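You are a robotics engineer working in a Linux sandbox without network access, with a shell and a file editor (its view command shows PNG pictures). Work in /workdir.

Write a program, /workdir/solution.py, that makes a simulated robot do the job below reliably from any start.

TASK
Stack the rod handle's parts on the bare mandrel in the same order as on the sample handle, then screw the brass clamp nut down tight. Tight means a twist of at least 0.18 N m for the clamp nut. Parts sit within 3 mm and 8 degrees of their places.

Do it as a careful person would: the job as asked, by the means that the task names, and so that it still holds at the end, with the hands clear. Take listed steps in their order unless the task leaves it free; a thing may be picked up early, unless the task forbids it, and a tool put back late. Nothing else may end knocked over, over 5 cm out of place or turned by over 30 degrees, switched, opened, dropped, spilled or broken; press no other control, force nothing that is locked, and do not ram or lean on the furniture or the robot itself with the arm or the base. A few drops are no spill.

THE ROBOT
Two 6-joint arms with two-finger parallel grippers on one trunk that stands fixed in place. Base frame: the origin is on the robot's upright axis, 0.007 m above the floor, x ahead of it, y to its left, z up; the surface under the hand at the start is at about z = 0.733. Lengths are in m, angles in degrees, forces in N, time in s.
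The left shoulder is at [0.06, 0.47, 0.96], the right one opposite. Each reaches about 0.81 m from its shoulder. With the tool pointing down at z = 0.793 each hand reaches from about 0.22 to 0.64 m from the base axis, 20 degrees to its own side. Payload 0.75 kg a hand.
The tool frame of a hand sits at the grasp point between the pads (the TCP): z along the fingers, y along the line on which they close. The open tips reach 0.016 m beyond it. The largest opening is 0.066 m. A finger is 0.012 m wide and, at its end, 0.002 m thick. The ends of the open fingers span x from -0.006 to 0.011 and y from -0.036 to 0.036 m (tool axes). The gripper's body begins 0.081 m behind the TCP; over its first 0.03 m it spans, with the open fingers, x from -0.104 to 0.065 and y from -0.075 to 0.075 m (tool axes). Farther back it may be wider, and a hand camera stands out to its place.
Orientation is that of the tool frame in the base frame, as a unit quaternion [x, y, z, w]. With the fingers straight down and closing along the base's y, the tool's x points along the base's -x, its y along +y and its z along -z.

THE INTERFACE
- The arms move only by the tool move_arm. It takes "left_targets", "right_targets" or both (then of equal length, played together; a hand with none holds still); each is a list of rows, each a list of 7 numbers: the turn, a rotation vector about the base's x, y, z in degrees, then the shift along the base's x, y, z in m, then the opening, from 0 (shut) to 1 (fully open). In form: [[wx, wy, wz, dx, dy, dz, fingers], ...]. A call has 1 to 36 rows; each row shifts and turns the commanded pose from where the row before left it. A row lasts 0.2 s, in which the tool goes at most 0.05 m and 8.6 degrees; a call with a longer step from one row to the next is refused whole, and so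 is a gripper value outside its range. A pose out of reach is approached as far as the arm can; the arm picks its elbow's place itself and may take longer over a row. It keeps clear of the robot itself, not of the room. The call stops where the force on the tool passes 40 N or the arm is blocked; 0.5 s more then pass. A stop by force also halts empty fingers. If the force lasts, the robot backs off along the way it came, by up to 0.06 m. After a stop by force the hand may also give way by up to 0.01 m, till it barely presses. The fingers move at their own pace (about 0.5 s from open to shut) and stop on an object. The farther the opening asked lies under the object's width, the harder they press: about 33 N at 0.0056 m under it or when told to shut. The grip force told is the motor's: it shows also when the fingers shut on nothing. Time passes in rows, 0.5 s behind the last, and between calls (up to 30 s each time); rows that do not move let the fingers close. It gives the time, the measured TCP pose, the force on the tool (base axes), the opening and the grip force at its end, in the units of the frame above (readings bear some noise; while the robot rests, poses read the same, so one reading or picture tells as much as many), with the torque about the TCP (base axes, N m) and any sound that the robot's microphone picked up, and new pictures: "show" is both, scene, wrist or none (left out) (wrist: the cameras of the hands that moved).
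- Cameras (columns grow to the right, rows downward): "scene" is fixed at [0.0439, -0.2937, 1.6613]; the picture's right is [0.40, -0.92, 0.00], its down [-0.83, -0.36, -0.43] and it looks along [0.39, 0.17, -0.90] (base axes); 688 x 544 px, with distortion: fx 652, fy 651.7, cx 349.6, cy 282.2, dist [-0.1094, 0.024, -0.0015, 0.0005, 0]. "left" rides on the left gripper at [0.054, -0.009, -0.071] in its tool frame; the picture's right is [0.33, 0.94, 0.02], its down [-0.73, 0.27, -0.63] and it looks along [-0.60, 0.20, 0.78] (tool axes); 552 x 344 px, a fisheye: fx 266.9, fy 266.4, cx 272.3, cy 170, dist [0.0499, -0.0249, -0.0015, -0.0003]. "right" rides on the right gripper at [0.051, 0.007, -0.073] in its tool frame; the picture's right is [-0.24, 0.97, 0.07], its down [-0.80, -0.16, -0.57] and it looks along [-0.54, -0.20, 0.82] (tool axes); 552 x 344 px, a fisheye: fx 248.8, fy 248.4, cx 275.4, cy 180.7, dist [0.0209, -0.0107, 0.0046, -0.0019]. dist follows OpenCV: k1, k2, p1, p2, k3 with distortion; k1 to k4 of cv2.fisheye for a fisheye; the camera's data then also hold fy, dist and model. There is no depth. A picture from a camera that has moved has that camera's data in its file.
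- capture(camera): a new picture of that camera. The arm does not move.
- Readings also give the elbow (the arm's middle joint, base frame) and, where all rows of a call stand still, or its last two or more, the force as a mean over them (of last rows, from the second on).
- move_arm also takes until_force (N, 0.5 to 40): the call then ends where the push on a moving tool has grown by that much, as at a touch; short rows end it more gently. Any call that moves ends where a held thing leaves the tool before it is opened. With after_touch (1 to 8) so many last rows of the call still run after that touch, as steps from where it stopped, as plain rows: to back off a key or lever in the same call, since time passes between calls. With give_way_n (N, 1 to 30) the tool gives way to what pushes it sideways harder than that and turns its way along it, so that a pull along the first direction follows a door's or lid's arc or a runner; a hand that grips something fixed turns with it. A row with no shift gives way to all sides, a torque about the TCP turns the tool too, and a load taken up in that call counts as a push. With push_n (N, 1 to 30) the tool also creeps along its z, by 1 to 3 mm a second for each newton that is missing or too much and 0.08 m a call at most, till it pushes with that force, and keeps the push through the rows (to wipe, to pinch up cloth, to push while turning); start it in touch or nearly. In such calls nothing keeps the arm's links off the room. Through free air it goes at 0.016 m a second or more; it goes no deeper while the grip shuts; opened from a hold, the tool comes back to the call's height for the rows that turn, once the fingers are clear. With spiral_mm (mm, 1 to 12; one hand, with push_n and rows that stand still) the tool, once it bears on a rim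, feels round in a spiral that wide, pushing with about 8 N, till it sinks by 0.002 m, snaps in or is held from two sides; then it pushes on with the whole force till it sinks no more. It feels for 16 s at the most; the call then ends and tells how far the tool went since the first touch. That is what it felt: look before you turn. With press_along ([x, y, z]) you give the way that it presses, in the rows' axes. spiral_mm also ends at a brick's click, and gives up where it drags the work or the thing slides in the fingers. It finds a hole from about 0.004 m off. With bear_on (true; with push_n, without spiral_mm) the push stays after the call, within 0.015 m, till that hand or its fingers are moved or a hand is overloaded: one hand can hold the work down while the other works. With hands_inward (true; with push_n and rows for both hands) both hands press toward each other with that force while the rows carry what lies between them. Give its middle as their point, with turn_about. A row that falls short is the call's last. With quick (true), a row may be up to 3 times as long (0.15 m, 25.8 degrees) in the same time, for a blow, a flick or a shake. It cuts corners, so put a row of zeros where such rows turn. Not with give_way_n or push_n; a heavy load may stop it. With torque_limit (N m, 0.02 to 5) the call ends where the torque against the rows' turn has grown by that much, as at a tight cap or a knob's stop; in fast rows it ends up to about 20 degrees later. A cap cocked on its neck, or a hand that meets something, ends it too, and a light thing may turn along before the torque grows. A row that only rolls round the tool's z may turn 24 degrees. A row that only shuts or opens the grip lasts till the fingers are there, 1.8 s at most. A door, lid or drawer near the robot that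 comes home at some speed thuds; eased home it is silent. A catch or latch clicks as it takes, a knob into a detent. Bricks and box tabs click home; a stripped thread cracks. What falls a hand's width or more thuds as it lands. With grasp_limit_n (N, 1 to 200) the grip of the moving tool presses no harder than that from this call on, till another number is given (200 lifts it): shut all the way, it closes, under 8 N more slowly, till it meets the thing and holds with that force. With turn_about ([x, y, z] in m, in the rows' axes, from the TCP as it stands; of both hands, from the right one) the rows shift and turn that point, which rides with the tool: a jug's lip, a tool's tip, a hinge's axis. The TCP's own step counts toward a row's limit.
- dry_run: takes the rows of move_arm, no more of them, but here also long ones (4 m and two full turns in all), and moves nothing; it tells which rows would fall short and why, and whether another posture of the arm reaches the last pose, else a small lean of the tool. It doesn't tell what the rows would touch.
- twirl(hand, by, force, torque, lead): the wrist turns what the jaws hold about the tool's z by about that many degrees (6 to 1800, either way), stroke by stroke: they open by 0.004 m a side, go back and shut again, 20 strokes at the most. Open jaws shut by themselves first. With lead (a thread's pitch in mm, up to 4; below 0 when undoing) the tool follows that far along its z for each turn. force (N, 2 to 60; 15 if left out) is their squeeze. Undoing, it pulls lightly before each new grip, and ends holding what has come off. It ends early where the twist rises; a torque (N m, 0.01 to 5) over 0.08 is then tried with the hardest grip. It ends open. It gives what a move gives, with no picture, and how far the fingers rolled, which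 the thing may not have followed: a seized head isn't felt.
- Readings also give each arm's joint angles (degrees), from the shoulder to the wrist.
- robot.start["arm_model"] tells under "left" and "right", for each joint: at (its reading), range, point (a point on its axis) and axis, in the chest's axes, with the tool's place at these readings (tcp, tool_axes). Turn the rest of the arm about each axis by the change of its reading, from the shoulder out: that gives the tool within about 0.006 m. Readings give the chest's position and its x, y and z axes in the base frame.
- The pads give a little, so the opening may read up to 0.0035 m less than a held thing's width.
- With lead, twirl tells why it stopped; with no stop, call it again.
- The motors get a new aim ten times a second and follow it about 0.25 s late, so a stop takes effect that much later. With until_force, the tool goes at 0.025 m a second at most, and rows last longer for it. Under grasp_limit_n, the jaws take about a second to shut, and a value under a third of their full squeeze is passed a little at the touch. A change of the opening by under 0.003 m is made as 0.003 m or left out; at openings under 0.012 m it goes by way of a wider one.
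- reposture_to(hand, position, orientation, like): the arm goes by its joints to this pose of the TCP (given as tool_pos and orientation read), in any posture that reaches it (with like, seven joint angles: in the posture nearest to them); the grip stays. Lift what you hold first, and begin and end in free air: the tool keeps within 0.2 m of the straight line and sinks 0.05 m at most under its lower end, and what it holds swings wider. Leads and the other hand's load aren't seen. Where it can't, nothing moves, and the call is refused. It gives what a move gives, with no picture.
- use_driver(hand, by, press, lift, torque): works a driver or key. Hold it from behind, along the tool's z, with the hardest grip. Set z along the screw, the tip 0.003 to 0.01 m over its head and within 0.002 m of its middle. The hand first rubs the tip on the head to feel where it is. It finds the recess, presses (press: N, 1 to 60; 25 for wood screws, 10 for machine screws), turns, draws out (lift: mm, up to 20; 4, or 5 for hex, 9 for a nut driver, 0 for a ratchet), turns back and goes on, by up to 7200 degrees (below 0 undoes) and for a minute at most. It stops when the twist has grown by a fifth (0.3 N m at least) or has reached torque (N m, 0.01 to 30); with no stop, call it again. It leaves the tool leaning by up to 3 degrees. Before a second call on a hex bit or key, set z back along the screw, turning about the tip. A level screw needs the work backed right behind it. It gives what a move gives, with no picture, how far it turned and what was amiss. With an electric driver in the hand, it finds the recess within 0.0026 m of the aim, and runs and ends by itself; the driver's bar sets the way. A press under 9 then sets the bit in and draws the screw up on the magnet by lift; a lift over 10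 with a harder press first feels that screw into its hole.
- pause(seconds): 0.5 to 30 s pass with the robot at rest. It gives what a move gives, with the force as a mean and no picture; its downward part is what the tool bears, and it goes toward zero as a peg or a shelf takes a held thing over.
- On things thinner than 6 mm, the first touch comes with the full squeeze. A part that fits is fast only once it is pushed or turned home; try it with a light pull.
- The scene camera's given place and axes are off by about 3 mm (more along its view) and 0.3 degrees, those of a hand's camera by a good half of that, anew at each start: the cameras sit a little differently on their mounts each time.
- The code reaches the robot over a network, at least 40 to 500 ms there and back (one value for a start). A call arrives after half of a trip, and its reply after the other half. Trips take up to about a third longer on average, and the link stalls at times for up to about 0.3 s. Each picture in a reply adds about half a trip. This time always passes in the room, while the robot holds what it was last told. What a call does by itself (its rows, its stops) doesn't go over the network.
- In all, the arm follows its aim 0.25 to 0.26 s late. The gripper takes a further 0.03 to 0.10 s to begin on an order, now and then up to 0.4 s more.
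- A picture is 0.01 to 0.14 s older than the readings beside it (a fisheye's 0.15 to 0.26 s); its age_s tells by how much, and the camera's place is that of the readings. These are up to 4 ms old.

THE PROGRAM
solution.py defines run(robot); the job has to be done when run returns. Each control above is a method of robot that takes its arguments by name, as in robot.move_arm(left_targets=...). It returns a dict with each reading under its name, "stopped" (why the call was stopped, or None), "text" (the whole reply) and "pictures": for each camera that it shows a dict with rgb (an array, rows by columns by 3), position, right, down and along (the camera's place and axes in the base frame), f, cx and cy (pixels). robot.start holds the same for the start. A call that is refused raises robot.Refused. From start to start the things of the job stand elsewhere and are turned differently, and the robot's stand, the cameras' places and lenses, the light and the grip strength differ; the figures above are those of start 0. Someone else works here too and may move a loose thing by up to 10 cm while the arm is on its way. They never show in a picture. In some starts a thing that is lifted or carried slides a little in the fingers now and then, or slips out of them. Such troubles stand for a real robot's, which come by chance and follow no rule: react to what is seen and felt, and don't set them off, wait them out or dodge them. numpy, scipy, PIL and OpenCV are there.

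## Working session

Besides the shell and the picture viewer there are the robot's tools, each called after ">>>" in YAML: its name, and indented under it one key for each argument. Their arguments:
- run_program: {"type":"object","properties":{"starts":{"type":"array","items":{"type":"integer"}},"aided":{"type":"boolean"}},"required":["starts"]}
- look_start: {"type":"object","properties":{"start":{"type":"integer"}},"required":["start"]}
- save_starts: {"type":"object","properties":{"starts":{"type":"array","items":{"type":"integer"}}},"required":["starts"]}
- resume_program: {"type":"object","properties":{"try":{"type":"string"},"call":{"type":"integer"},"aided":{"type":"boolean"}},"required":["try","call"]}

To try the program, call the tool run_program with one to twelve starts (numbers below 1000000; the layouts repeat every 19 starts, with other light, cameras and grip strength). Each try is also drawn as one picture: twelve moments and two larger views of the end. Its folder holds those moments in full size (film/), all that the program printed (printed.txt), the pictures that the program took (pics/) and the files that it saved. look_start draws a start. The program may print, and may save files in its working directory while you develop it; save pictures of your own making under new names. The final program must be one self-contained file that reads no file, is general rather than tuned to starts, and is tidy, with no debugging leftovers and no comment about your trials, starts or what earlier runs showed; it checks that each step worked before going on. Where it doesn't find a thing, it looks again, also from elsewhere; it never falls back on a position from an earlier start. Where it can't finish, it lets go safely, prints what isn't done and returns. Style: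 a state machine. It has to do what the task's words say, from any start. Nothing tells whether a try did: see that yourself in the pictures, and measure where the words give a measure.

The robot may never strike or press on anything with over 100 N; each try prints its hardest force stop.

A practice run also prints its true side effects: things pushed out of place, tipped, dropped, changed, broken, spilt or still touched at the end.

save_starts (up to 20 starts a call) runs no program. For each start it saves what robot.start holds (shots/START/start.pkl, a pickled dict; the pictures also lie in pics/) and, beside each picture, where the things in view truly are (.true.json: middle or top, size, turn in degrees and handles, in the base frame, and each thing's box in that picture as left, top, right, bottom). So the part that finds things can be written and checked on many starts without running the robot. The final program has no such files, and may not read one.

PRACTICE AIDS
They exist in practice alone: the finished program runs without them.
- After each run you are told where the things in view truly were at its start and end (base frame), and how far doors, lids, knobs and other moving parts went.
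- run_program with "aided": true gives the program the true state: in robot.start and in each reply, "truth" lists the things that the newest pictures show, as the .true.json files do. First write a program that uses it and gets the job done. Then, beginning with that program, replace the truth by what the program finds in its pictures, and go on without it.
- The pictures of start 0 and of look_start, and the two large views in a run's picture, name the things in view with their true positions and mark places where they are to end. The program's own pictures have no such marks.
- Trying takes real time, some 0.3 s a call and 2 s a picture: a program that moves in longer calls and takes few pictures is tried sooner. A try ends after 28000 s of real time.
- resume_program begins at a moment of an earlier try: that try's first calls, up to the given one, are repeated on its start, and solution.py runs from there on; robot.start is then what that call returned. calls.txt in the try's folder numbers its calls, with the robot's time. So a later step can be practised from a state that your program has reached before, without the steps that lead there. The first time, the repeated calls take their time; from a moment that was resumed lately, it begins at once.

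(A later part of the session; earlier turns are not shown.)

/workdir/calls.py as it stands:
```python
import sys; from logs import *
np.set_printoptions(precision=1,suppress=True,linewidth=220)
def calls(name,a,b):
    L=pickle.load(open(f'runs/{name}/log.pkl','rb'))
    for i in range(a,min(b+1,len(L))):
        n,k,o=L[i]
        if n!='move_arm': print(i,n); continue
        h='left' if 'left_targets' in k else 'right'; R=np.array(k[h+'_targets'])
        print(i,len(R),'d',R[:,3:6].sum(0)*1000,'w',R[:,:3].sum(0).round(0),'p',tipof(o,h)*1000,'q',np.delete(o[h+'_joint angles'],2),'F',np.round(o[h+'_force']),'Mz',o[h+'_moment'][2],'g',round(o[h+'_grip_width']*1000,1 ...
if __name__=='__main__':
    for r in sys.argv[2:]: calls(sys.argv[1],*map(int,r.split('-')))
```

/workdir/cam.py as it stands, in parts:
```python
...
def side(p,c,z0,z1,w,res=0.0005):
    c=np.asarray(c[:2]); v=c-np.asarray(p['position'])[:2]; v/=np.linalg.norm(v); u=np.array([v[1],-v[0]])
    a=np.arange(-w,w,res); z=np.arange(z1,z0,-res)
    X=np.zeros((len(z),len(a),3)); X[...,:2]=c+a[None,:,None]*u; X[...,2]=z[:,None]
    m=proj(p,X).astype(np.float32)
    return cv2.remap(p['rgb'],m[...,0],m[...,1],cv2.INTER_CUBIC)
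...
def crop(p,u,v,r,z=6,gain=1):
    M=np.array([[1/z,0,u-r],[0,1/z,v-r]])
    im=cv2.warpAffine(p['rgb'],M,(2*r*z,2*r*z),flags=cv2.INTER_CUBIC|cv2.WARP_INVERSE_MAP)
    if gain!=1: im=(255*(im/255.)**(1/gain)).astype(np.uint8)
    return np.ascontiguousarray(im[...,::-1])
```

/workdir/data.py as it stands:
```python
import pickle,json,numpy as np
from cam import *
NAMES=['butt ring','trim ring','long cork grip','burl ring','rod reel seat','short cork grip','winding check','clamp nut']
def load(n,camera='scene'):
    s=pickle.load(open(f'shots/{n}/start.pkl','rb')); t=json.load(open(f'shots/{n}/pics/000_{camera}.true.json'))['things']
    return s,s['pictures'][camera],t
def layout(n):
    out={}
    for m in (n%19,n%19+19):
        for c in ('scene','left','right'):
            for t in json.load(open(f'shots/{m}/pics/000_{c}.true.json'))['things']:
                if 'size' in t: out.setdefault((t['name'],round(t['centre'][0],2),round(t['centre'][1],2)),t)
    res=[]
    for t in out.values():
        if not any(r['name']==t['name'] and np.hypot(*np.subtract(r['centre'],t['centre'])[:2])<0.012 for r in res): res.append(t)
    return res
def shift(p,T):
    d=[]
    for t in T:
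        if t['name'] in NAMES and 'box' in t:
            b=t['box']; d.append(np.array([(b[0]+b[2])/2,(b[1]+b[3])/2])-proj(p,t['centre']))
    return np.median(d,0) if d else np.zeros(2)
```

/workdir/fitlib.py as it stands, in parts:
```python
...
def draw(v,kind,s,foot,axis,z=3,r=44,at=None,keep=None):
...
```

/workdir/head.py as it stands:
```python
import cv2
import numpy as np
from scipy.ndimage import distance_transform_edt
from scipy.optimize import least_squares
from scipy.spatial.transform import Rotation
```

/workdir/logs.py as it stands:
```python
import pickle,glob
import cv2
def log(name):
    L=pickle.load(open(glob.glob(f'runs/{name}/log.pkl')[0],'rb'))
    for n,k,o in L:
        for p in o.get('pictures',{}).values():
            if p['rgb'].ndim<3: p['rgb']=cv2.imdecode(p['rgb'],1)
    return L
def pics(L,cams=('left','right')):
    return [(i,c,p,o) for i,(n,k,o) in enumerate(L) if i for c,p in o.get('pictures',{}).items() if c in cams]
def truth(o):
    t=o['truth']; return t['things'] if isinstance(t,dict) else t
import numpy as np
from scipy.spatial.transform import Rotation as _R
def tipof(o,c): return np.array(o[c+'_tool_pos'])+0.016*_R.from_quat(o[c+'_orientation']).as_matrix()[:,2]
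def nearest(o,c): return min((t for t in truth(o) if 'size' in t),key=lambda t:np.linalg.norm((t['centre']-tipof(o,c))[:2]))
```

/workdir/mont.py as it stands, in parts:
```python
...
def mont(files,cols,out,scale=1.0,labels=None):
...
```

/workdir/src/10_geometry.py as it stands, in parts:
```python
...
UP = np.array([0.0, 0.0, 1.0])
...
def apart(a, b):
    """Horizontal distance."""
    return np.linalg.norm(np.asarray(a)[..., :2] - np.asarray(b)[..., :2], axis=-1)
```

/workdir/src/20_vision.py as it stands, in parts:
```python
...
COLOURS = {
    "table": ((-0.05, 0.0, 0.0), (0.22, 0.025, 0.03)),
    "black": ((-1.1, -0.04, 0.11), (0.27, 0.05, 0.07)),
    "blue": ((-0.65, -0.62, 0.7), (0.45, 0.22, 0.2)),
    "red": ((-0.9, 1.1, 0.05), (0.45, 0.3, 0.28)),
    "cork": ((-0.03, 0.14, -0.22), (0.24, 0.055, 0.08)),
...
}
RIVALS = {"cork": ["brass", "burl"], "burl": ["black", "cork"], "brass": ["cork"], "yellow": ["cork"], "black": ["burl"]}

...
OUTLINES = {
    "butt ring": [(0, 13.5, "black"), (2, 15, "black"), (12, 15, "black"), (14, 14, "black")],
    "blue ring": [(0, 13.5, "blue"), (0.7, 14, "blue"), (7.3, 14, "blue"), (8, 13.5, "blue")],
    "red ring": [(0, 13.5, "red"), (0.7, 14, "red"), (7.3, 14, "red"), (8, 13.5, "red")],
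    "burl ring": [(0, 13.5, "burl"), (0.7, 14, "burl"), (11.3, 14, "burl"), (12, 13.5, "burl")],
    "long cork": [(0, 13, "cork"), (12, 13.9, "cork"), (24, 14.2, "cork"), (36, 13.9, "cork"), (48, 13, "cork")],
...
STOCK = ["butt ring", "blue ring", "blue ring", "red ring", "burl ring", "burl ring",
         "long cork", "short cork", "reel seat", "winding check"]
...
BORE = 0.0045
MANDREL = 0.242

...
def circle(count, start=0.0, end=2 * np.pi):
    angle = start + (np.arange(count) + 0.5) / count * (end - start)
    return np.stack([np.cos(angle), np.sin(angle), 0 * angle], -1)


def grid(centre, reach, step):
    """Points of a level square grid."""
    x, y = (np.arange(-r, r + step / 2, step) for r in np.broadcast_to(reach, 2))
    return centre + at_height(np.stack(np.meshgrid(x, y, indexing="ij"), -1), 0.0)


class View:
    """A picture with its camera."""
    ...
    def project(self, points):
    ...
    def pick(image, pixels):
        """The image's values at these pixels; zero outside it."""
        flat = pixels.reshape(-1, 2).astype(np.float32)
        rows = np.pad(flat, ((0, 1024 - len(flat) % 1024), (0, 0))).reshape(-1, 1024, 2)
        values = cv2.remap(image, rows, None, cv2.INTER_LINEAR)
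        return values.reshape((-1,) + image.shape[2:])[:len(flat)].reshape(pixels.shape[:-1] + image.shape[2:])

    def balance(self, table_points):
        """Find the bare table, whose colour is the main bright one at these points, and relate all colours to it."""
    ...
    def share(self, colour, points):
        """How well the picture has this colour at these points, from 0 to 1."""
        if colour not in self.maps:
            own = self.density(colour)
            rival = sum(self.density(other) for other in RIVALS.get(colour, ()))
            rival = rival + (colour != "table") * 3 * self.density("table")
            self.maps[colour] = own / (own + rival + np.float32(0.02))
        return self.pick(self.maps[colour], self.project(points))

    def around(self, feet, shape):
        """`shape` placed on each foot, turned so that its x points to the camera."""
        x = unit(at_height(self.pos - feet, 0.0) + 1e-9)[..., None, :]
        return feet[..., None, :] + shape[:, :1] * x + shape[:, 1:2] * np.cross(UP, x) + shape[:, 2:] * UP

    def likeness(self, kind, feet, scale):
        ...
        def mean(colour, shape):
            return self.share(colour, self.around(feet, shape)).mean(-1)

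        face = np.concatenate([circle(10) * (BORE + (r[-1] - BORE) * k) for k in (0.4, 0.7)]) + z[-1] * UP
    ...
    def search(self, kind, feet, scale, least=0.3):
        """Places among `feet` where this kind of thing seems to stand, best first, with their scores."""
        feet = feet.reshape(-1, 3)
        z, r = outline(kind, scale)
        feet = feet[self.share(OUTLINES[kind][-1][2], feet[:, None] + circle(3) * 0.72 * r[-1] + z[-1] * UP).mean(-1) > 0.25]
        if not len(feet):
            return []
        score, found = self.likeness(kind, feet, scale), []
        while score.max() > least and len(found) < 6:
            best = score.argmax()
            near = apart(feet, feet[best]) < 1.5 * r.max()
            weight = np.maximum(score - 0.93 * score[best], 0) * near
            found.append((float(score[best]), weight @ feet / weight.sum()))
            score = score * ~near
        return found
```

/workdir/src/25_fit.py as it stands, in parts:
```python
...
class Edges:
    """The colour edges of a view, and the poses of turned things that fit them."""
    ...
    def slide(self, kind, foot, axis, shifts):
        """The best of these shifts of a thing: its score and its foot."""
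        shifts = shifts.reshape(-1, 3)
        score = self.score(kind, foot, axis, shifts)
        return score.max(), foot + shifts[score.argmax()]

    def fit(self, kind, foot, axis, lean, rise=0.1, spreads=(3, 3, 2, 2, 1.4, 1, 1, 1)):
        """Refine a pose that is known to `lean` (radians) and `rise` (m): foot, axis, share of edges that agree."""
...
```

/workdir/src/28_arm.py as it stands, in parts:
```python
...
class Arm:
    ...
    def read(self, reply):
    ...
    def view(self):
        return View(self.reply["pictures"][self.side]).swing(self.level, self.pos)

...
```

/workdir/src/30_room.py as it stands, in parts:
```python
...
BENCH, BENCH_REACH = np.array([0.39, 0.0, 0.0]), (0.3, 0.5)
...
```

View /workdir/v/a.png

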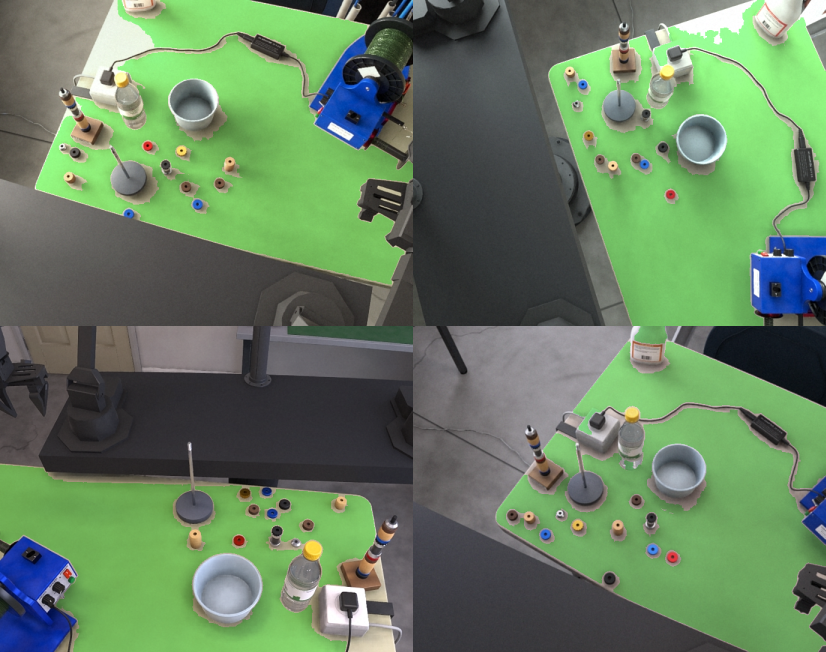

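>>> run_program:
  starts: [0,1,8]
  aided: true

```text
start 0: the program crashed; ended at 59 s after 26 calls; force stops 1, the hardest at 55 N; side effects: none; picture: runs/019_start0/film.png
truly, at the start (base frame, m): mandrel stand middle [0.412, -0.026, 0.845], turned -83.0 degrees; butt ring middle [0.222, -0.181, 0.739], turned -4.0 degrees; trim ring middle [0.259, 0.012, 0.737], turned 38.0 degrees; long cork grip middle [0.342, -0.15, 0.755], turned -107.0 degrees; burl ring middle [0.437, -0.159, 0.738], turned 164.0 degrees; trim ring middle [0.332, -0.299, 0.737], turned 5.0 degrees; rod reel seat middle [0.389, -0.217, 0.761], turned 69.0 degrees; trim ring middle [0.331, -0.247, 0.737], turned -32.0 degrees; short cork grip middle [0.28, 0.068, 0.745], turned 4.0 degrees; burl ring middle [0.269, 0.115, 0.738], turned 107.0 degrees; winding check middle [0.323, 0.004, 0.737], turned -147.0 degrees; clamp nut middle [0.312, -0.053, 0.74], turned -22.0 degrees; sample rod handle middle [0.409, 0.091, 0.847], turned -101.0 degrees; lid middle [0.541, -0.097, 0.943], turned -94.0 degrees; water bottle middle [0.541, -0.097, 0.839], turned -94.0 degrees; spooler plug middle [0.579, 0.016, 0.795], turned -96.0 degrees
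truly, at the end (base frame, m): mandrel stand middle [0.412, -0.026, 0.845], turned -83.0 degrees; butt ring middle [0.22, -0.188, 0.739], turned -7.0 degrees; trim ring middle [0.259, 0.012, 0.737], turned 38.0 degrees; long cork grip middle [0.342, -0.15, 0.755], turned -107.0 degrees; burl ring middle [0.437, -0.159, 0.738], turned 164.0 degrees; trim ring middle [0.332, -0.299, 0.737], turned 5.0 degrees; rod reel seat middle [0.389, -0.217, 0.761], turned 69.0 degrees; trim ring middle [0.331, -0.247, 0.737], turned -32.0 degrees; short cork grip middle [0.28, 0.068, 0.745], turned 4.0 degrees; burl ring middle [0.269, 0.115, 0.738], turned 107.0 degrees; winding check middle [0.323, 0.004, 0.737], turned -147.0 degrees; clamp nut middle [0.312, -0.053, 0.74], turned -22.0 degrees; soaking tub middle [0.538, -0.231, 0.768], turned -96.0 degrees; water bottle middle [0.541, -0.097, 0.839], turned -94.0 degrees; sample rod handle middle [0.409, 0.091, 0.847], turned -101.0 degrees; lid middle [0.541, -0.097, 0.943], turned -94.0 degrees
truly, parts that move: power switch turns from -12 (shut) to 12 (open) degrees: 12 at the start, 12 to 12 on the way, 12 at the end; jog button slides from 0 (shut) to 4 (open) mm: -0 at the start, -0 to -0 on the way, -0 at the end; speed dial turns from 0 (shut) to 240 (open) degrees: 0 at the start, 0 to 0 on the way, 0 at the end; run switch turns from -22 (shut) to 22 (open) degrees: -22 at the start, -22 to -22 on the way, -22 at the end
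3 true scale 0.93 0.733
Traceback (most recent call last):
  File "solution.py", line 992, in run
    while state: state=state()
                       ~~~~~^^
  File "solution.py", line 835, in grasp
    arm.grip(0.0, look=True)
    ~~~~~~~~^^^^^^^^^^^^^^^^
  File "solution.py", line 553, in grip
    self.stay(**options)
    ~~~~~~~~~^^^^^^^^^^^
  File "solution.py", line 549, in stay
    self.play([(self.aim, self.aim_axes)], **options)
    ~~~~~~~~~^^^^^^^^^^^^^^^^^^^^^^^^^^^^^^^^^^^^^^^^
  File "solution.py", line 503, in play
    raise Halted(self.reply["stopped"])
<run_path>.Halted: stopped in row 1 (right hand): the force on the tool passed its limit at 55 N (the readings are from after the stop); the commanded pose is now the measured one

start 1: the program ran to its end; ended at 49 s after 17 calls; force stops 0; side effects: none; picture: runs/019_start1/film.png
truly, at the start (base frame, m): mandrel stand middle [0.495, -0.032, 0.851], turned -100.0 degrees; butt ring middle [0.403, -0.186, 0.745], turned 86.0 degrees; trim ring middle [0.416, 0.036, 0.743], turned -79.0 degrees; long cork grip middle [0.374, -0.03, 0.761], turned -119.0 degrees; burl ring middle [0.414, -0.073, 0.744], turned -5.0 degrees; trim ring middle [0.399, -0.286, 0.743], turned -75.0 degrees; rod reel seat middle [0.453, -0.29, 0.767], turned -1.0 degrees; trim ring middle [0.452, -0.131, 0.743], turned 85.0 degrees; short cork grip middle [0.48, 0.049, 0.751], turned -9.0 degrees; burl ring middle [0.457, -0.187, 0.744], turned -167.0 degrees; winding check middle [0.524, -0.181, 0.744], turned -33.0 degrees; clamp nut middle [0.346, -0.112, 0.746], turned -76.0 degrees; sample rod handle middle [0.531, 0.113, 0.853], turned -87.0 degrees; lid middle [0.608, -0.029, 0.949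], turned -99.0 degrees; water bottle middle [0.608, -0.029, 0.845], turned -99.0 degrees; power switch middle [0.686, -0.524, 0.841], turned to 12.0 degrees (shut -12.0, open 12.0)
truly, at the end (base frame, m): mandrel stand middle [0.495, -0.032, 0.851], turned -100.0 degrees; butt ring middle [0.403, -0.186, 0.745], turned 86.0 degrees; trim ring middle [0.416, 0.036, 0.743], turned -79.0 degrees; long cork grip middle [0.374, -0.03, 0.761], turned -119.0 degrees; burl ring middle [0.414, -0.073, 0.744], turned -5.0 degrees; trim ring middle [0.399, -0.286, 0.743], turned -75.0 degrees; rod reel seat middle [0.453, -0.29, 0.767], turned -1.0 degrees; trim ring middle [0.452, -0.131, 0.743], turned 85.0 degrees; short cork grip middle [0.48, 0.049, 0.751], turned -9.0 degrees; burl ring middle [0.457, -0.187, 0.744], turned -167.0 degrees; winding check middle [0.524, -0.181, 0.744], turned -33.0 degrees; clamp nut middle [0.346, -0.112, 0.746], turned -76.0 degrees; lid middle [0.608, -0.029, 0.949], turned -99.0 degrees; water bottle middle [0.608, -0.029, 0.845], turned -99.0 degrees; sample rod handle middle [0.531, 0.113, 0.853], turned -87.0 degrees; spooler plug middle [0.683, 0.055, 0.801], turned -92.0 degrees
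truly, parts that move: power switch turns from -12 (shut) to 12 (open) degrees: 12 at the start, 12 to 12 on the way, 12 at the end; jog button slides from 0 (shut) to 4 (open) mm: -0 at the start, -0 to -0 on the way, -0 at the end; speed dial turns from 0 (shut) to 240 (open) degrees: 0 at the start, 0 to 0 on the way, 0 at the end
3 true scale 0.926 0.739
5 SETBACK the stand is not where it was
7 true scale 0.926 0.739
9 SETBACK the stand is not where it was
11 true scale 0.926 0.739
13 SETBACK the stand is not where it was
15 true scale 0.926 0.739
17 SETBACK the stand is not where it was

start 8: the program crashed; ended at 268 s after 127 calls; force stops 1, the hardest at 40 N; side effects: rh blue0 on the floor; rh sample is still touched; picture: runs/019_start8/film.png
truly, at the start (base frame, m): mandrel stand middle [0.395, 0.076, 0.85], turned 86.0 degrees; butt ring middle [0.476, -0.077, 0.744], turned 31.0 degrees; trim ring middle [0.314, 0.173, 0.741], turned -132.0 degrees; long cork grip middle [0.324, -0.087, 0.76], turned 26.0 degrees; burl ring middle [0.394, -0.083, 0.743], turned 105.0 degrees; trim ring middle [0.455, -0.21, 0.741], turned 130.0 degrees; rod reel seat middle [0.455, 0.022, 0.766], turned 110.0 degrees; trim ring middle [0.412, -0.107, 0.741], turned 105.0 degrees; short cork grip middle [0.289, 0.217, 0.75], turned -99.0 degrees; burl ring middle [0.295, -0.055, 0.743], turned -173.0 degrees; winding check middle [0.279, 0.123, 0.742], turned -84.0 degrees; clamp nut middle [0.285, 0.02, 0.745], turned 179.0 degrees; lid middle [0.51, 0.066, 0.948], turned -77.0 degrees; sample rod handle middle [0.449, 0.203, 0.852], turned -104.0 degrees; water bottle middle [0.51, 0.066, 0.844], turned -77.0 degrees; spooler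 plug middle [0.582, 0.156, 0.8], turned -89.0 degrees
truly, at the end (base frame, m): mandrel stand middle [0.395, 0.076, 0.85], turned 86.0 degrees; butt ring middle [0.395, 0.076, 0.765], turned -127.0 degrees; trim ring middle [0.841, 0.758, 0.001], turned -38.0 degrees; long cork grip middle [0.346, 0.189, 0.76], turned 56.0 degrees; burl ring middle [0.394, -0.083, 0.743], turned 105.0 degrees; trim ring middle [0.455, -0.21, 0.741], turned 130.0 degrees; rod reel seat middle [0.455, 0.022, 0.766], turned 110.0 degrees; trim ring middle [0.412, -0.107, 0.741], turned 105.0 degrees; short cork grip middle [0.289, 0.217, 0.75], turned -99.0 degrees; burl ring middle [0.295, -0.055, 0.743], turned -173.0 degrees; winding check middle [0.279, 0.123, 0.742], turned -84.0 degrees; clamp nut middle [0.285, 0.02, 0.745], turned 179.0 degrees; sample rod handle middle [0.457, 0.199, 0.854], turned -104.0 degrees; water bottle middle [0.51, 0.066, 0.844], turned -77.0 degrees; lid middle [0.51, 0.066, 0.948], turned -77.0 degrees; spooler plug middle [0.582, 0.156, 0.8], turned -89.0 degrees
truly, parts that move: motor shaft turns from 0 (shut) to 360 (open) degrees: -0 at the start, -0 to -0 on the way, -0 at the end
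3 true scale 0.93 0.738
53    STOPPED [-1.1  0.8  6.7] drop 0.0
60    STOPPED [ 0.1 -0.4 -0. ] drop 6.7
70    IN [ -0.1  -0.3 -11.8] drop 6.7
96    STOPPED [-0.1 -0.7 -5.6] drop 6.7
Traceback (most recent call last):
  File "solution.py", line 992, in run
    while state: state=state()
                       ~~~~~^^
  File "solution.py", line 807, in approach
    arm.go(self.grasp_point(arm, far[1]) + (height + 0.02) * UP, look=True)
    ~~~~~~^^^^^^^^^^^^^^^^^^^^^^^^^^^^^^^^^^^^^^^^^^^^^^^^^^^^^^^^^^^^^^^^^
  File "solution.py", line 516, in go
    self.play(rows, **options)
    ~~~~~~~~~^^^^^^^^^^^^^^^^^
  File "solution.py", line 503, in play
    raise Halted(self.reply["stopped"])
<run_path>.Halted: stopped in row 5 (left hand): the force on the tool passed its limit at 40 N (the readings are from after the stop); the commanded pose is now the measured one
```

```bash
cd /workdir && cat runs/019_start0/notes.txt; python calls.py 019_start0 12-26; cat runs/019_start8/notes.txt; python calls.py 019_start8 91-99 125-127
```

```text
3 true scale 0.93 0.733
6 tip [415.  -32.2 958.7] scale 0.941 table 0.731 [-0.6 -4.3  0. ] [51.  9.] [ 1.5  0.3 -2.7 -1.2 -1.4 -1.1  2.8  2.7 -2.3]
9 rehearse [415.2 -31.8 958.7] rod [  0.8  -2.3 227.7] stray [ 0.1  0.2 -0. ]
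11 butt ring right [ 222. -181.] [161.  30.] 0.011 0.029
12    part [ -4.2  17.2 -80.9] [-0.5 -1.8] 0.89 0.81
13    part [  4.6  -7.  -30.2] [-1.1 -2.4] 0.92 0.77
19    part [ 5.1  0.7 -7.6] [-2.7  0.8] 0.79 0.43
19    touch [-7.  -1.6 -3. ] 13.6
25    part [-0.8  0.6 -8. ] [-3.  -0.4] 0.79 0.45
25    touch [-2.2  0.5 -3. ] 14.9
12 34 d [ -10.6  356.4 -248.5] w [ 33.  -5. 159.] p [ 222.4 -184.3  821.4] q [  41.8   22.   114.4   32.    66.8 -137.7] F [ 2. -1.  3.] Mz 0.07 g 44.0 
13 5 d [ -4.1  21.6 -46.3] w [0. 0. 0.] p [ 215.2 -164.3  770.9] q [  44.7   30.8  112.2   35.    60.9 -139.5] F [-4. -4.  2.] Mz 0.05 g 44.0 
14 4 d [ -1.7 -13.9 -19.5] w [ 4. -1. -0.] p [ 216.7 -172.1  755.1] q [  42.7   31.3  116.3   39.4   55.3 -148.7] F [2. 1. 2.] Mz 0.09 g 44.0 
15 2 d [ 0.   0.  -2.5] w [0. 0. 0.] p [ 217.1 -172.5  753. ] q [  42.6   31.6  116.3   39.5   55.1 -149. ] F [1. 1. 2.] Mz 0.08 g 44.0 
16 2 d [ 0.   0.  -2.5] w [0. 0. 0.] p [ 216.1 -173.1  750.2] q [  42.6   32.1  116.3   39.6   55.  -149.1] F [-1.  1.  2.] Mz 0.1 g 44.0 
17 2 d [ 0.   0.  -2.5] w [0. 0. 0.] p [ 216.  -172.9  749.4] q [  42.6   32.2  116.3   39.8   54.9 -149.4] F [-0. -4.  8.] Mz 0.09 g 43.5 
18 2 d [ 0.   0.  -2.5] w [0. 0. 0.] p [ 216.3 -172.7  749.2] q [  42.5   32.3  116.3   40.    54.8 -150.2] F [-2. -4. 14.] Mz 0.05 g 43.2 
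19 3 d [0. 0. 0.] w [0. 0. 0.] p [ 216.3 -172.7  749.2] q [  42.5   32.3  116.3   40.    54.8 -150.2] F [-1. -4. 14.] Mz 0.03 g 43.2 
20 4 d [ 6.2  5.7 28.6] w [ 2. -2. -0.] p [ 219.3 -172.   759.6] q [  42.5   30.4  116.3   39.    55.5 -148. ] F [ 1.  1. -4.] Mz -0.1 g 44.0 
21 4 d [ -1.   -6.7 -21.4] w [0. 0. 0.] p [ 222.2 -172.7  751.6] q [  42.1   31.1  117.2   40.4   53.1 -151.2] F [1. 1. 2.] Mz 0.09 g 44.0 
22 2 d [ 0.   0.  -2.5] w [0. 0. 0.] p [ 221.7 -173.2  749.2] q [  42.1   31.5  117.2   40.5   52.9 -151.4] F [-0.  0.  3.] Mz 0.09 g 44.0 
23 2 d [ 0.   0.  -2.5] w [0. 0. 0.] p [ 221.8 -173.1  749.1] q [  42.1   31.5  117.2   40.6   52.9 -151.4] F [-1. -2.  7.] Mz 0.05 g 44.0 
24 2 d [ 0.   0.  -2.5] w [0. 0. 0.] p [ 222.2 -172.9  749.2] q [  42.    31.6  117.2   40.8   52.9 -151.4] F [-1. -5. 15.] Mz 0.14 g 44.6 
25 3 d [0. 0. 0.] w [0. 0. 0.] p [ 222.2 -172.9  749.2] q [  42.    31.6  117.2   40.8   52.9 -151.4] F [-0. -3. 15.] Mz 0.09 g 44.6 
26 3 d [0. 0. 0.] w [0. 0. 0.] p [ 219.7 -178.7  748.7] q [  41.5   31.6  117.7   40.3   53.6 -151.1] F [0. 1. 1.] Mz 0.03 g 28.9 stopped in row 1 (right hand): the force on the tool passed 
3 true scale 0.93 0.738
6 tip [394.9  70.2 963. ] scale 0.954 table 0.7322 [1.1 1.1 0. ] [-50.   0.] [-0.2 -0.2  0.2  0.1  0.1  0.   0.2 -0.1 -0.7]
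9 rehearse [395.1  69.9 963. ] rod [ -0.    0.2 230.8] stray [ 0.3 -0.8 -0. ]
11 butt ring right [476. -77.] [133.   0.] 0.015 0.031
12    part [ -0.5  -1.  -90.6] [0.6 2.4] 1.0 0.91
13    part [  1.4   1.6 -30.8] [1.3 2.4] 0.9 0.9
21    part [-0.  -1.3 -3.9] [0.3 1.1] 0.87 0.93
21    touch [-2.9  1.3  0. ] 8.8
22    held [-0.5 -0.6  5.1] [0.6 1.1] 0.69 0.0246
23    put down [350. -20.] [-93.   0.]
38 butt ring left [349.  -7.] [-149.    0.] 0.007 0.024
39    part [ -5.9  -9.2 -86.4] [1.3 2.1] 1.0 0.96
40    part [ -1.2  -0.4 -32.5] [3.  4.1] 0.98 0.97
46    part [ 0.1 -1.  -8.1] [0.1 0.2] 0.98 0.95
46    touch [-3.5 -0.4  0. ] 0.8
47    held [-2.1  0.2 10.6] [0.7 0.8] 0.88 0.025
49    held [-2.4  0.1 10.8] [-0.3  3.4] 0.79 0.025
49    tip [-0.8 -0.1 -0. ] [-0.4  0.  -0. ] False hover 55
53    trail [-0.9  0.7 12.7]
53    STOPPED [-1.1  0.8  6.7] drop 0.0
54    held [-2.   0.3 10.6] [-0.8  2.3] 0.83 0.025
54    tip [ 0.8 -0.2  0. ] [ 0.3 -0.  -0. ] False hover 61
60    trail [-1.1  0.7 13.2] [-0.7 -0.1 11. ] [0.3 0.2 7.5] [0.2 0.  5.3] [-0.7 -0.3  0.6]
60    STOPPED [ 0.1 -0.4 -0. ] drop 6.7
61    held [-2.3  0.4 10.9] [-1.9  2.2] 0.81 0.025
61    tip [-0.7  0.4 -0. ] [-0.2  0.  -0. ] False hover 62
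70    trail [-0.5  0.6 12.4] [0.1 0.7 9.6] [-0.3  0.4  5.7] [ 0.6 -0.2  3.1]
70    IN [ -0.1  -0.3 -11.8] drop 6.7
71    held [-1.  -0.2  8.9] [-0.2 -0.8] 0.85 0.0269
75 blue ring left [314. 173.] [101.   0.] 0.011 0.029
76    part [ -0.9  -0.9 -87.9] [ 0.6 -0.8] 1.0 0.96
77    part [  1.7  -2.4 -21.2] [0.8 0.3] 0.86 0.91
85    part [ 0.5  0.3 -2.2] [0.4 0.7] 0.89 0.91
85    touch [-0.9  0.4  0. ] 14.5
86    held [-0.8 -0.3  1.8] [0.1 0.5] 0.83 0.0246
88    held [-0.4  0.1  1.9] [-1.6  3.3] 0.9 0.0246
88    tip [ 0.1 -0.   0. ] [-0.1  0.  -0. ] False hover 61
96    trail [-1.   1.3 11.1] [-0.   0.9  9. ] [0.4 0.7 6.5] [ 0.1 -0.2  3.4]
96    STOPPED [-0.1 -0.7 -5.6] drop 6.7
97    held [-0.5  0.1  2.1] [-0.8  1.6] 0.91 0.0246
101 long cork left [324. -87.] [-45.  10.] 0.014 0.031
102    part [  -0.7   -8.8 -112. ] [ 1.1 -0.2] 0.98 0.73
103    part [ -2.8   0.8 -65.4] [ 0.9 -0.2] 0.96 0.78
111    part [-3.3  1.1 -1.6] [ 0.  -0.1] 0.84 0.7
111    touch [ 0. -1. -1.] 10.6
112    held [ 3.5 -0.1  0.2] [-0.3  0.1] 0.76 0.025
113    put down [350. 180.] [-15.  10.]
125 long cork left [346. 189.] [-4.  0.] 0.016 0.033
126    part [   3.8   -4.8 -121.7] [ 0.1 -0.3] 0.98 0.78
91 2 d [-0.6 -0.4 -2.8] w [0. 0. 0.] p [393.3  72.1 976.2] q [50.1 32.6 55.3 -0.1 90.1  0.1] F [ 1. -1.  3.] Mz -0.04 g 24.6 
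92 2 d [-0.7 -0.1 -2.1] w [0. 0. 0.] p [392.5  71.7 973.1] q [50.2 32.6 55.9 -0.2 89.6  0.2] F [ 2. -0.  2.] Mz 0.02 g 24.6 
93 2 d [ 0.   0.  -2.5] w [0. 0. 0.] p [391.8  71.5 969. ] q [50.3 32.6 56.6 -0.2 89.   0.3] F [ 1. -1.  1.] Mz -0.01 g 24.6 
94 2 d [ 0.   0.  -2.5] w [0. 0. 0.] p [391.7  71.8 966.5] q [50.3 32.6 57.1 -0.2 88.6  0.3] F [ 2. -0.  2.] Mz -0.01 g 24.6 
95 2 d [ 0.   0.  -2.5] w [0. 0. 0.] p [391.7  71.7 964.2] q [50.3 32.6 57.5 -0.2 88.2  0.3] F [ 2. -3.  7.] Mz -0.02 g 24.6 
96 2 d [ 0.   0.  -2.5] w [0. 0. 0.] p [391.9  71.5 964.1] q [50.3 32.6 57.6 -0.2 88.   0.3] F [ 3. -3. 13.] Mz 0.01 g 24.6 
97 3 d [0. 0. 0.] w [0. 0. 0.] p [391.9  71.5 964.1] q [50.3 32.6 57.6 -0.2 88.   0.3] F [ 3. -4. 14.] Mz -0.02 g 24.6 
98 3 d [0. 0. 0.] w [0. 0. 0.] p [391.9  71.7 963.8] q [50.3 32.6 57.7 -0.1 87.9  0.3] F [-1.  2. -2.] Mz 0.01 g 38.6  heard: thud, thud
99 10 d [-1.8  3.1 60.4] w [-1. -1.  0.] p [ 390.    73.9 1024.3] q [50.3 31.5 47.9 -0.2 97.1  0.4] F [-0.  0.  3.] Mz -0.01 g 38.6  heard: thud, thud
125 capture
126 19 d [ 106.  -351.  -212.1] w [ 0. -0. -4.] p [345.4 189.5 855.9] q [ 44.2  16.4 105.7   0.7  56.8  39.7] F [-0. -1.  5.] Mz 0.12 g 42.9 
127 5 d [  2.8  -4.  -56. ] w [0. 0. 0.] p [372.3 173.3 848.1] q [ 43.9  17.6 106.1  -1.   47.4  40.1] F [-1.  1.  5.] Mz 0.14 g 42.9 stopped in row 5 (left hand): the force on the tool passed i
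```

```bash
cd /workdir && cat > show.py <<'E'
import sys
from logs import *; from mont import mont
# show.py scale cols run:i,j,k ...
ims=[];lab=[]
for a in sys.argv[3:]:
    n,ix=a.split(':'); L=pickle.load(open(f'runs/{n}/log.pkl','rb'))
    for i in map(int,ix.split(',')):
        while not L[i][2].get('pictures'): i-=1
        p=list(L[i][2]['pictures'].values())[0]; ims.append(cv2.imdecode(p['rgb'],1)[...,::-1]); lab.append(f'{n[4:]} {i}')
mont(ims,int(sys.argv[2]),'v/a.png',float(sys.argv[1]),lab)
E
python show.py 0.8 3 019_start1:4,5 019_start8:86,97,99,126
```

```text
(no output)
```

View /workdir/v/a.png

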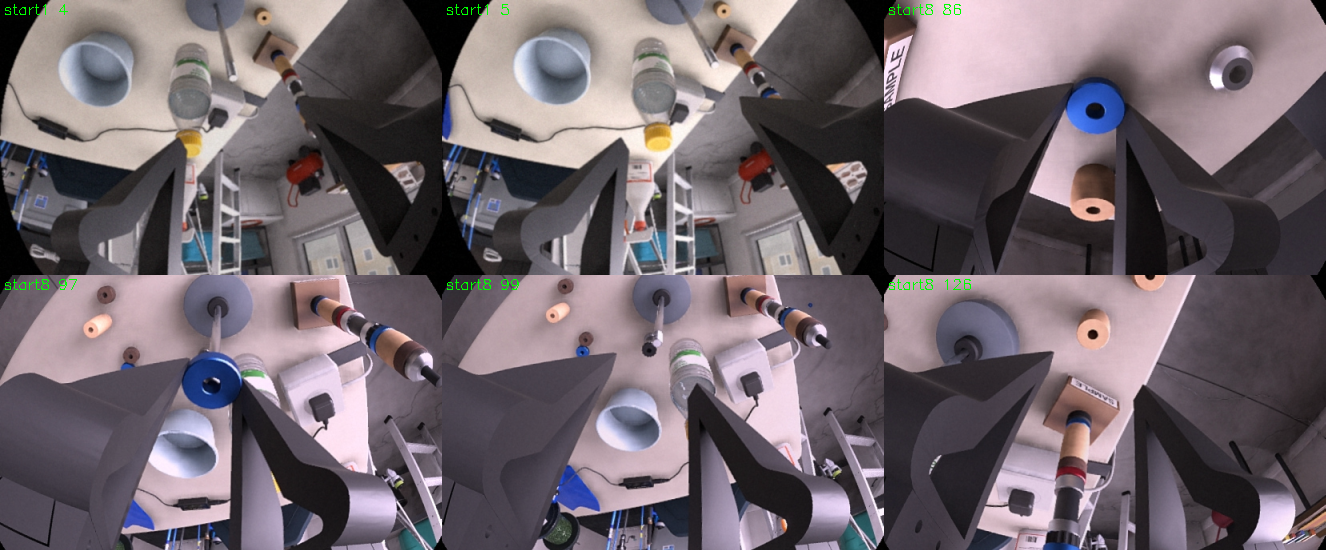

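```bash
cd /workdir && cat > t3.py <<'E'
from fitlib import *
np.set_printoptions(precision=1,suppress=True)
cases=[('016_start0',15,'butt ring'),('016_start0',79,'blue ring'),('016_start0',202,'long cork'),('016_start0',236,'burl ring'),('019_start0',25,'butt ring'),('019_start8',21,'butt ring'),('019_start8',85,'blue ring'),('019_start8',111,'long cork')]
ims=[];Ls={}
for n,i,k in cases:
    L=Ls.setdefault(n,pickle.load(open(f'runs/{n}/log.pkl','rb'))); o=L[i][2]; c,p=list(o['pictures'].items())[0]; p=dict(p); p['rgb']=cv2.imdecode(p['rgb'],1)
    tip=tipof(o,c); R=Rotation.from_quat(o[c+'_orientation']).as_matrix(); out=[]
    for g in (1,2.2):
        v=View(p); v.rgb=(v.rgb/255)**g*255; e=Edges(v,0.93)
        _,f=e.slide(k,tip-0.003*UP,UP,grid(np.zeros(3),0.008,0.0005)); f,ax,ag=e.fit(k,f,UP,0.08)
        out+=[(f-tip)@R*1000,np.degrees(ax[:2]),round(ag,2)]
        if g==1: ims.append(draw(v,k,0.93,f,ax,3.2,50))
    print(n,k,*out)
mont(ims,4,'v/a.png')
E
python t3.py
```

```text
016_start0 butt ring [ 0.3 -0.9  8.7] [ 6.  -0.6] 0.91 [ 0.7 -0.6  7.7] [8.4 0.1] 0.56
016_start0 blue ring [-2.3 -0.7  6.8] [ 4.  -2.3] 0.79 [-1.5 -0.5  5.3] [ 5.4 -2.1] 0.76
016_start0 long cork [-1.  -0.6  3.4] [ 3.6 -0.6] 0.72 [-0.9 -0.5  3.4] [ 3.7 -0.5] 0.76
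016_start0 burl ring [ 0.2 -0.4  4.8] [ 5.1 -1.8] 0.83 [ 0.5 -0.3  4.1] [ 4.9 -1.2] 0.76
019_start0 butt ring [3.8 0.2 6.1] [ 0. -3.] 0.74 [5.6 0.8 4.3] [ 7.2 -4.5] 0.38
019_start8 butt ring [2.1 1.1 1.6] [1.4 2.8] 0.87 [2.7 1.2 0.8] [0.6 2.9] 0.84
019_start8 blue ring [ 0.9 -0.9 -0. ] [0. 1.] 0.88 [ 0.6 -0.9  0.4] [0.3 0.2] 0.83
019_start8 long cork [ 4.2 -1.7 -1.1] [-0.3  0.9] 0.84 [-0.6  1.4  1.8] [-3.8  0.5] 0.54
```

View /workdir/v/a.png

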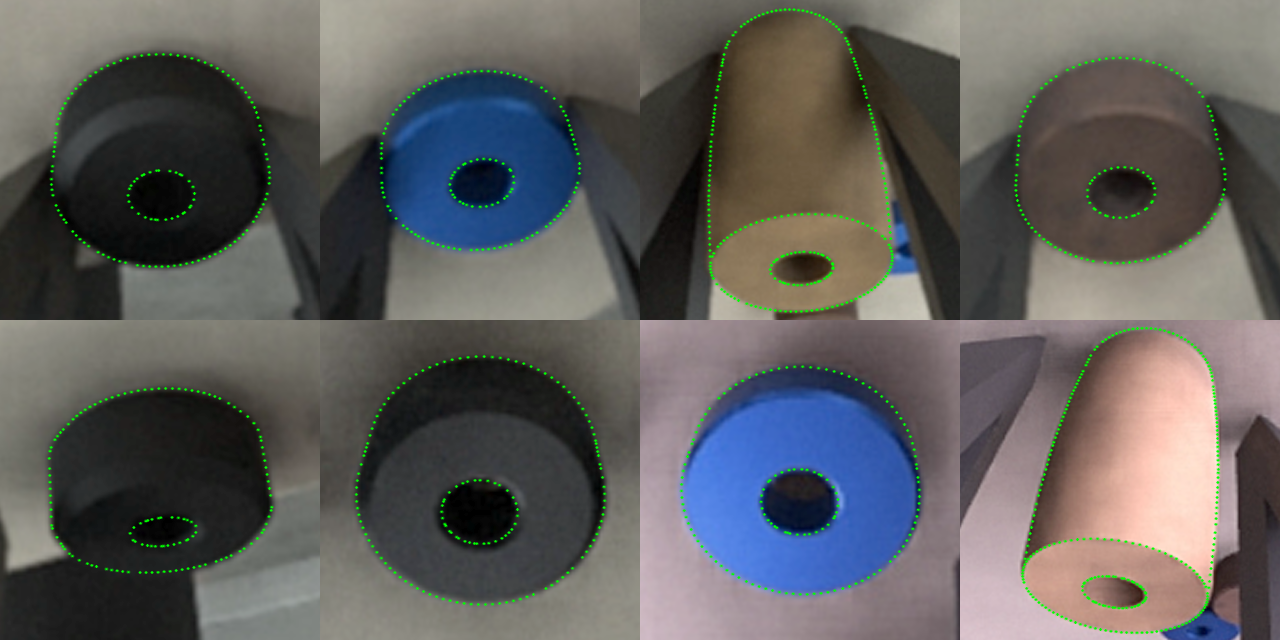

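```bash
cd /workdir && python - <<'E'
s=open('src/20_vision.py').read()
s=s.replace('(2, 15, "black"), (12, 15, "black"), (14, 14, "black")]','(2, 14.8, "black"), (11, 14.8, "black"), (14, 13, "black")]')
s=s.replace('''            return self.share(colour, self.around(feet, shape)).mean(-1)
''','''            return self.share(colour, self.around(feet, shape))
''')
s=s.replace('''        """How well the picture has this colour at these points, from 0 to 1."""''','''        """How well the picture has this colour at a set of points, from 0 to 1. Points outside it count little."""''')
s=s.replace('''            self.maps[colour] = own / (own + rival + np.float32(0.02))
        return self.pick(self.maps[colour], self.project(points))
''','''            self.maps[colour] = np.stack([own / (own + rival + np.float32(0.02)), np.ones_like(own)], -1)
        share, seen = np.moveaxis(self.pick(self.maps[colour], self.project(points)).mean(-2), -1, 0)
        return share / (0.1 + 0.9 * seen)
''')
s=s.replace("circle(3) * 0.72 * r[-1] + z[-1] * UP).mean(-1) > 0.25]","circle(3) * 0.72 * r[-1] + z[-1] * UP) > 0.25]")
s=s.replace("MANDREL = 0.242","MANDREL, STACK_BASE = 0.242, 0.021")
open('src/20_vision.py','w').write(s)
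E
cat > src/22_sample.py <<'E'


def stacking_misfit(view, feet, scale):
    """For handles standing on `feet`: how badly each kind of part fits each 2 mm of their height."""
    levels = np.arange(1, sum(OUTLINES[kind][-1][0] for kind in STOCK), 2) / 1000 + STACK_BASE
    skin = (circle(3, -0.9, 0.9) * 0.013 + levels[:, None, None] * UP) * scale
    tones = view.pick(view.tones, view.project(view.around(feet, skin.reshape(-1, 3)))).reshape(len(feet), -1, 3, 3)
    misfit = {}
    for kind in set(STOCK):
        colours = np.float32([COLOURS[point[2]] for point in OUTLINES[kind][:3]])
        off = (tones[..., None, :] - colours[:, 0] - SHADE) / (colours[:, 1] + (0.1, 0.03, 0.03))
        misfit[kind] = np.log1p((off**2).sum(-1).min(-1) / 4).mean(-1)
    return misfit


def best_order(misfit):
    """The index of the handle that some order of the parts fits best, its mean misfit, and that order."""
    sums = {kind: np.cumsum(np.pad(table, ((0, 0), (1, 0))), 1) for kind, table in misfit.items()}

    def first(parts, kind):
        start = -1 - sum(OUTLINES[part][-1][0] for part in parts) // 2
        rest = parts[:parts.index(kind)] + parts[parts.index(kind) + 1:]
        return sums[kind][:, start + OUTLINES[kind][-1][0] // 2] - sums[kind][:, start] + least(rest), rest

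    @cache
    def least(parts):
        return np.min([first(parts, kind)[0] for kind in set(parts)], 0) if parts else 0.0

    parts, order = tuple(STOCK), []
    best = least(parts).argmin()
    while parts:
        order.append(min(parts, key=lambda kind: first(parts, kind)[0][best]))
        parts = first(parts, order[-1])[1]
    return best, least(tuple(STOCK))[best] / misfit[STOCK[0]].shape[1], order


def find_sample(view, feet, scale):
    """The sample handle's foot, how badly it fits, and its parts from the bottom up; or None."""
    feet = feet.reshape(-1, 3)
    feet = feet[view.share("wood", view.around(feet, circle(6, -2.4, 2.4) * 0.025 + STACK_BASE * UP)) > 0.3]
    if not len(feet):
        return None
    wood = view.share("wood", view.around(feet, circle(16, -2.4, 2.4) * 0.028 + STACK_BASE * UP))
    likeliest = np.argsort(-wood)[:400]
    misfit = stacking_misfit(view, feet[likeliest], scale)
    best, cost, order = best_order({kind: table + 0.3 * (1 - wood[likeliest, None]) for kind, table in misfit.items()})
    return feet[likeliest][best], cost, order
E
sed -i 's/^RIVALS = /SHADE = (-0.2, 0.0, 0.0)  # of an upright face\nRIVALS = /' src/20_vision.py
sed -i '1i from functools import cache\n' head.py
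cat > t.py <<'E'
from data import *; from lib import *; from logs import *; import time
TRUE=['butt ring','blue ring','long cork','burl ring','red ring','reel seat','blue ring','short cork','burl ring','winding check']
AB={'butt ring':'K','blue ring':'B','long cork':'L','burl ring':'u','red ring':'R','reel seat':'S','short cork':'s','winding check':'w'}
def scenes():
    for n in range(39):
        s,p,T=load(n); t=[x for x in T if x['name']=='sample rod handle']
        if t: yield n,p,t[0]
    for n in ('014_start2','014_start8','014_start10','016_start0','019_start1'):
        L=pickle.load(open(f'runs/{n}/log.pkl','rb')); p=pics(L,('scene',))[0][2]
        if p['rgb'].ndim<3: p['rgb']=cv2.imdecode(p['rgb'],1)
        yield n,p,[x for x in layout(int(n[9:])) if x['name']=='sample rod handle'][0]
for n,p,t in scenes():
    v=View(p); t0=time.time(); v.balance(grid(np.array([0.37,-0.05,0.74]),(0.15,0.25),0.01))
    r=find_sample(v,grid(BENCH+0.738*UP,BENCH_REACH,0.002),0.955)
    if r is None: print(n,None,end=' | '); continue
    print(n,round(apart(r[0],t['centre'])*1000),round(float(r[1]),2),'ok' if r[2]==TRUE else ''.join(AB[k] for k in r[2]),end=' | ')
print(time.time()-t0)
E
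python t.py
```

```text
0 19 0.67 suuLBRBwSK | 1 9 0.6 BKLRuSsuBw | 2 6 0.82 BBuLRuSsKw | 3 18 0.77 KuLRSBBsuw | 4 3 0.47 KBLBRuSsuw | 5 7 0.58 BLuRSBsuKw | 6 12 0.64 KLRuSBBsuw | 7 28 0.65 LuRSBBsuwK | 8 3 0.65 KLBRuSsuBw | 9 2 0.7 uKuLRBBwSs | 11 5 0.39 uKBLuRSBws | 12 4 0.61 KLuRSBBsuw | 13 4 0.59 KLBRuSsuBw | 14 3 0.59 ok | 15 7 0.61 uKBLBRsSwu | 16 1 0.58 KLuRSBBsuw | 17 3 0.62 KLBRSBsuuw | 18 15 0.63 KLuRSBBsuw | 19 3 0.59 KLBRuSsuBw | 20 15 0.58 uLRSBBsuwK | 21 12 0.88 BsLRSBuuKw | 22 116 0.86 uRLKBBsuSw | 23 3 0.48 KLBRSBsuuw | 24 7 0.58 KLuRSBsuBw | 25 13 0.63 KLBRuSBsuw | 26 10 0.51 KBLRuSBsuw | 27 22 0.74 suRuLBBSwK | 28 4 0.54 KwLuRSBBsu | 30 7 0.44 KwLuRSBBsu | 31 2 0.69 KuLRSBBsuw | 32 8 0.65 BKLRuSsuBw | 33 7 0.85 uLRBSBsuKw | 34 8 0.52 KuLRSBBsuw | 35 8 0.51 KLuRSBBsuw | 36 4 0.4 ok | 37 2 0.76 wKLuRSBBsu | 38 1 0.62 BLuRSBsuKw | 014_start2 5 0.8 KLBRSBsuuw | 014_start8 4 0.66 BLBRuSsuKw | Traceback (most recent call last):
  File "/workdir/t.py", line 12, in <module>
    for n,p,t in scenes():
                 ~~~~~~^^
  File "/workdir/t.py", line 11, in scenes
    yield n,p,[x for x in layout(int(n[9:])) if x['name']=='sample rod handle'][0]
              ~~~~~~~~~~~~~~~~~~~~~~~~~~~~~~~~~~~~~~~~~~~~~~~~~~~~~~~~~~~~~~~~~^^^
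IndexError: list index out of range
```

```bash
cd /workdir && cat > t2.py <<'E'
from data import *; from lib import *; from logs import *; from mont import mont
ims=[]
for n in (4,8,11,13,16,19,26,28,36,38):
    s,p,T=load(n); t=[x for x in T if x['name']=='sample rod handle'][0]; z0=t['foot_top_z'][0]; sc=t['size'][2]/0.245
    p=dict(p); d=shift(p,T); p['cx']+=d[0]; p['cy']+=d[1]
    ims.append(np.ascontiguousarray(side(p,t['centre'],z0-0.05*sc,z0+0.27*sc,0.04*sc,0.0007*sc)[...,::-1]))
L=pickle.load(open('runs/019_start8/log.pkl','rb'))
p=dict(L[97][2]['pictures']['left']); p['rgb']=cv2.imdecode(p['rgb'],1); a=crop(p,456,76,96,3)[60:-60]
mont(ims,10,'v/a.png'); m=cv2.imread('v/a.png'); a=cv2.resize(a,(a.shape[1]*m.shape[0]//a.shape[0],m.shape[0])); cv2.imwrite('v/a.png',np.hstack([m,a]))
E
python t2.py
```

```text
(no output)
```

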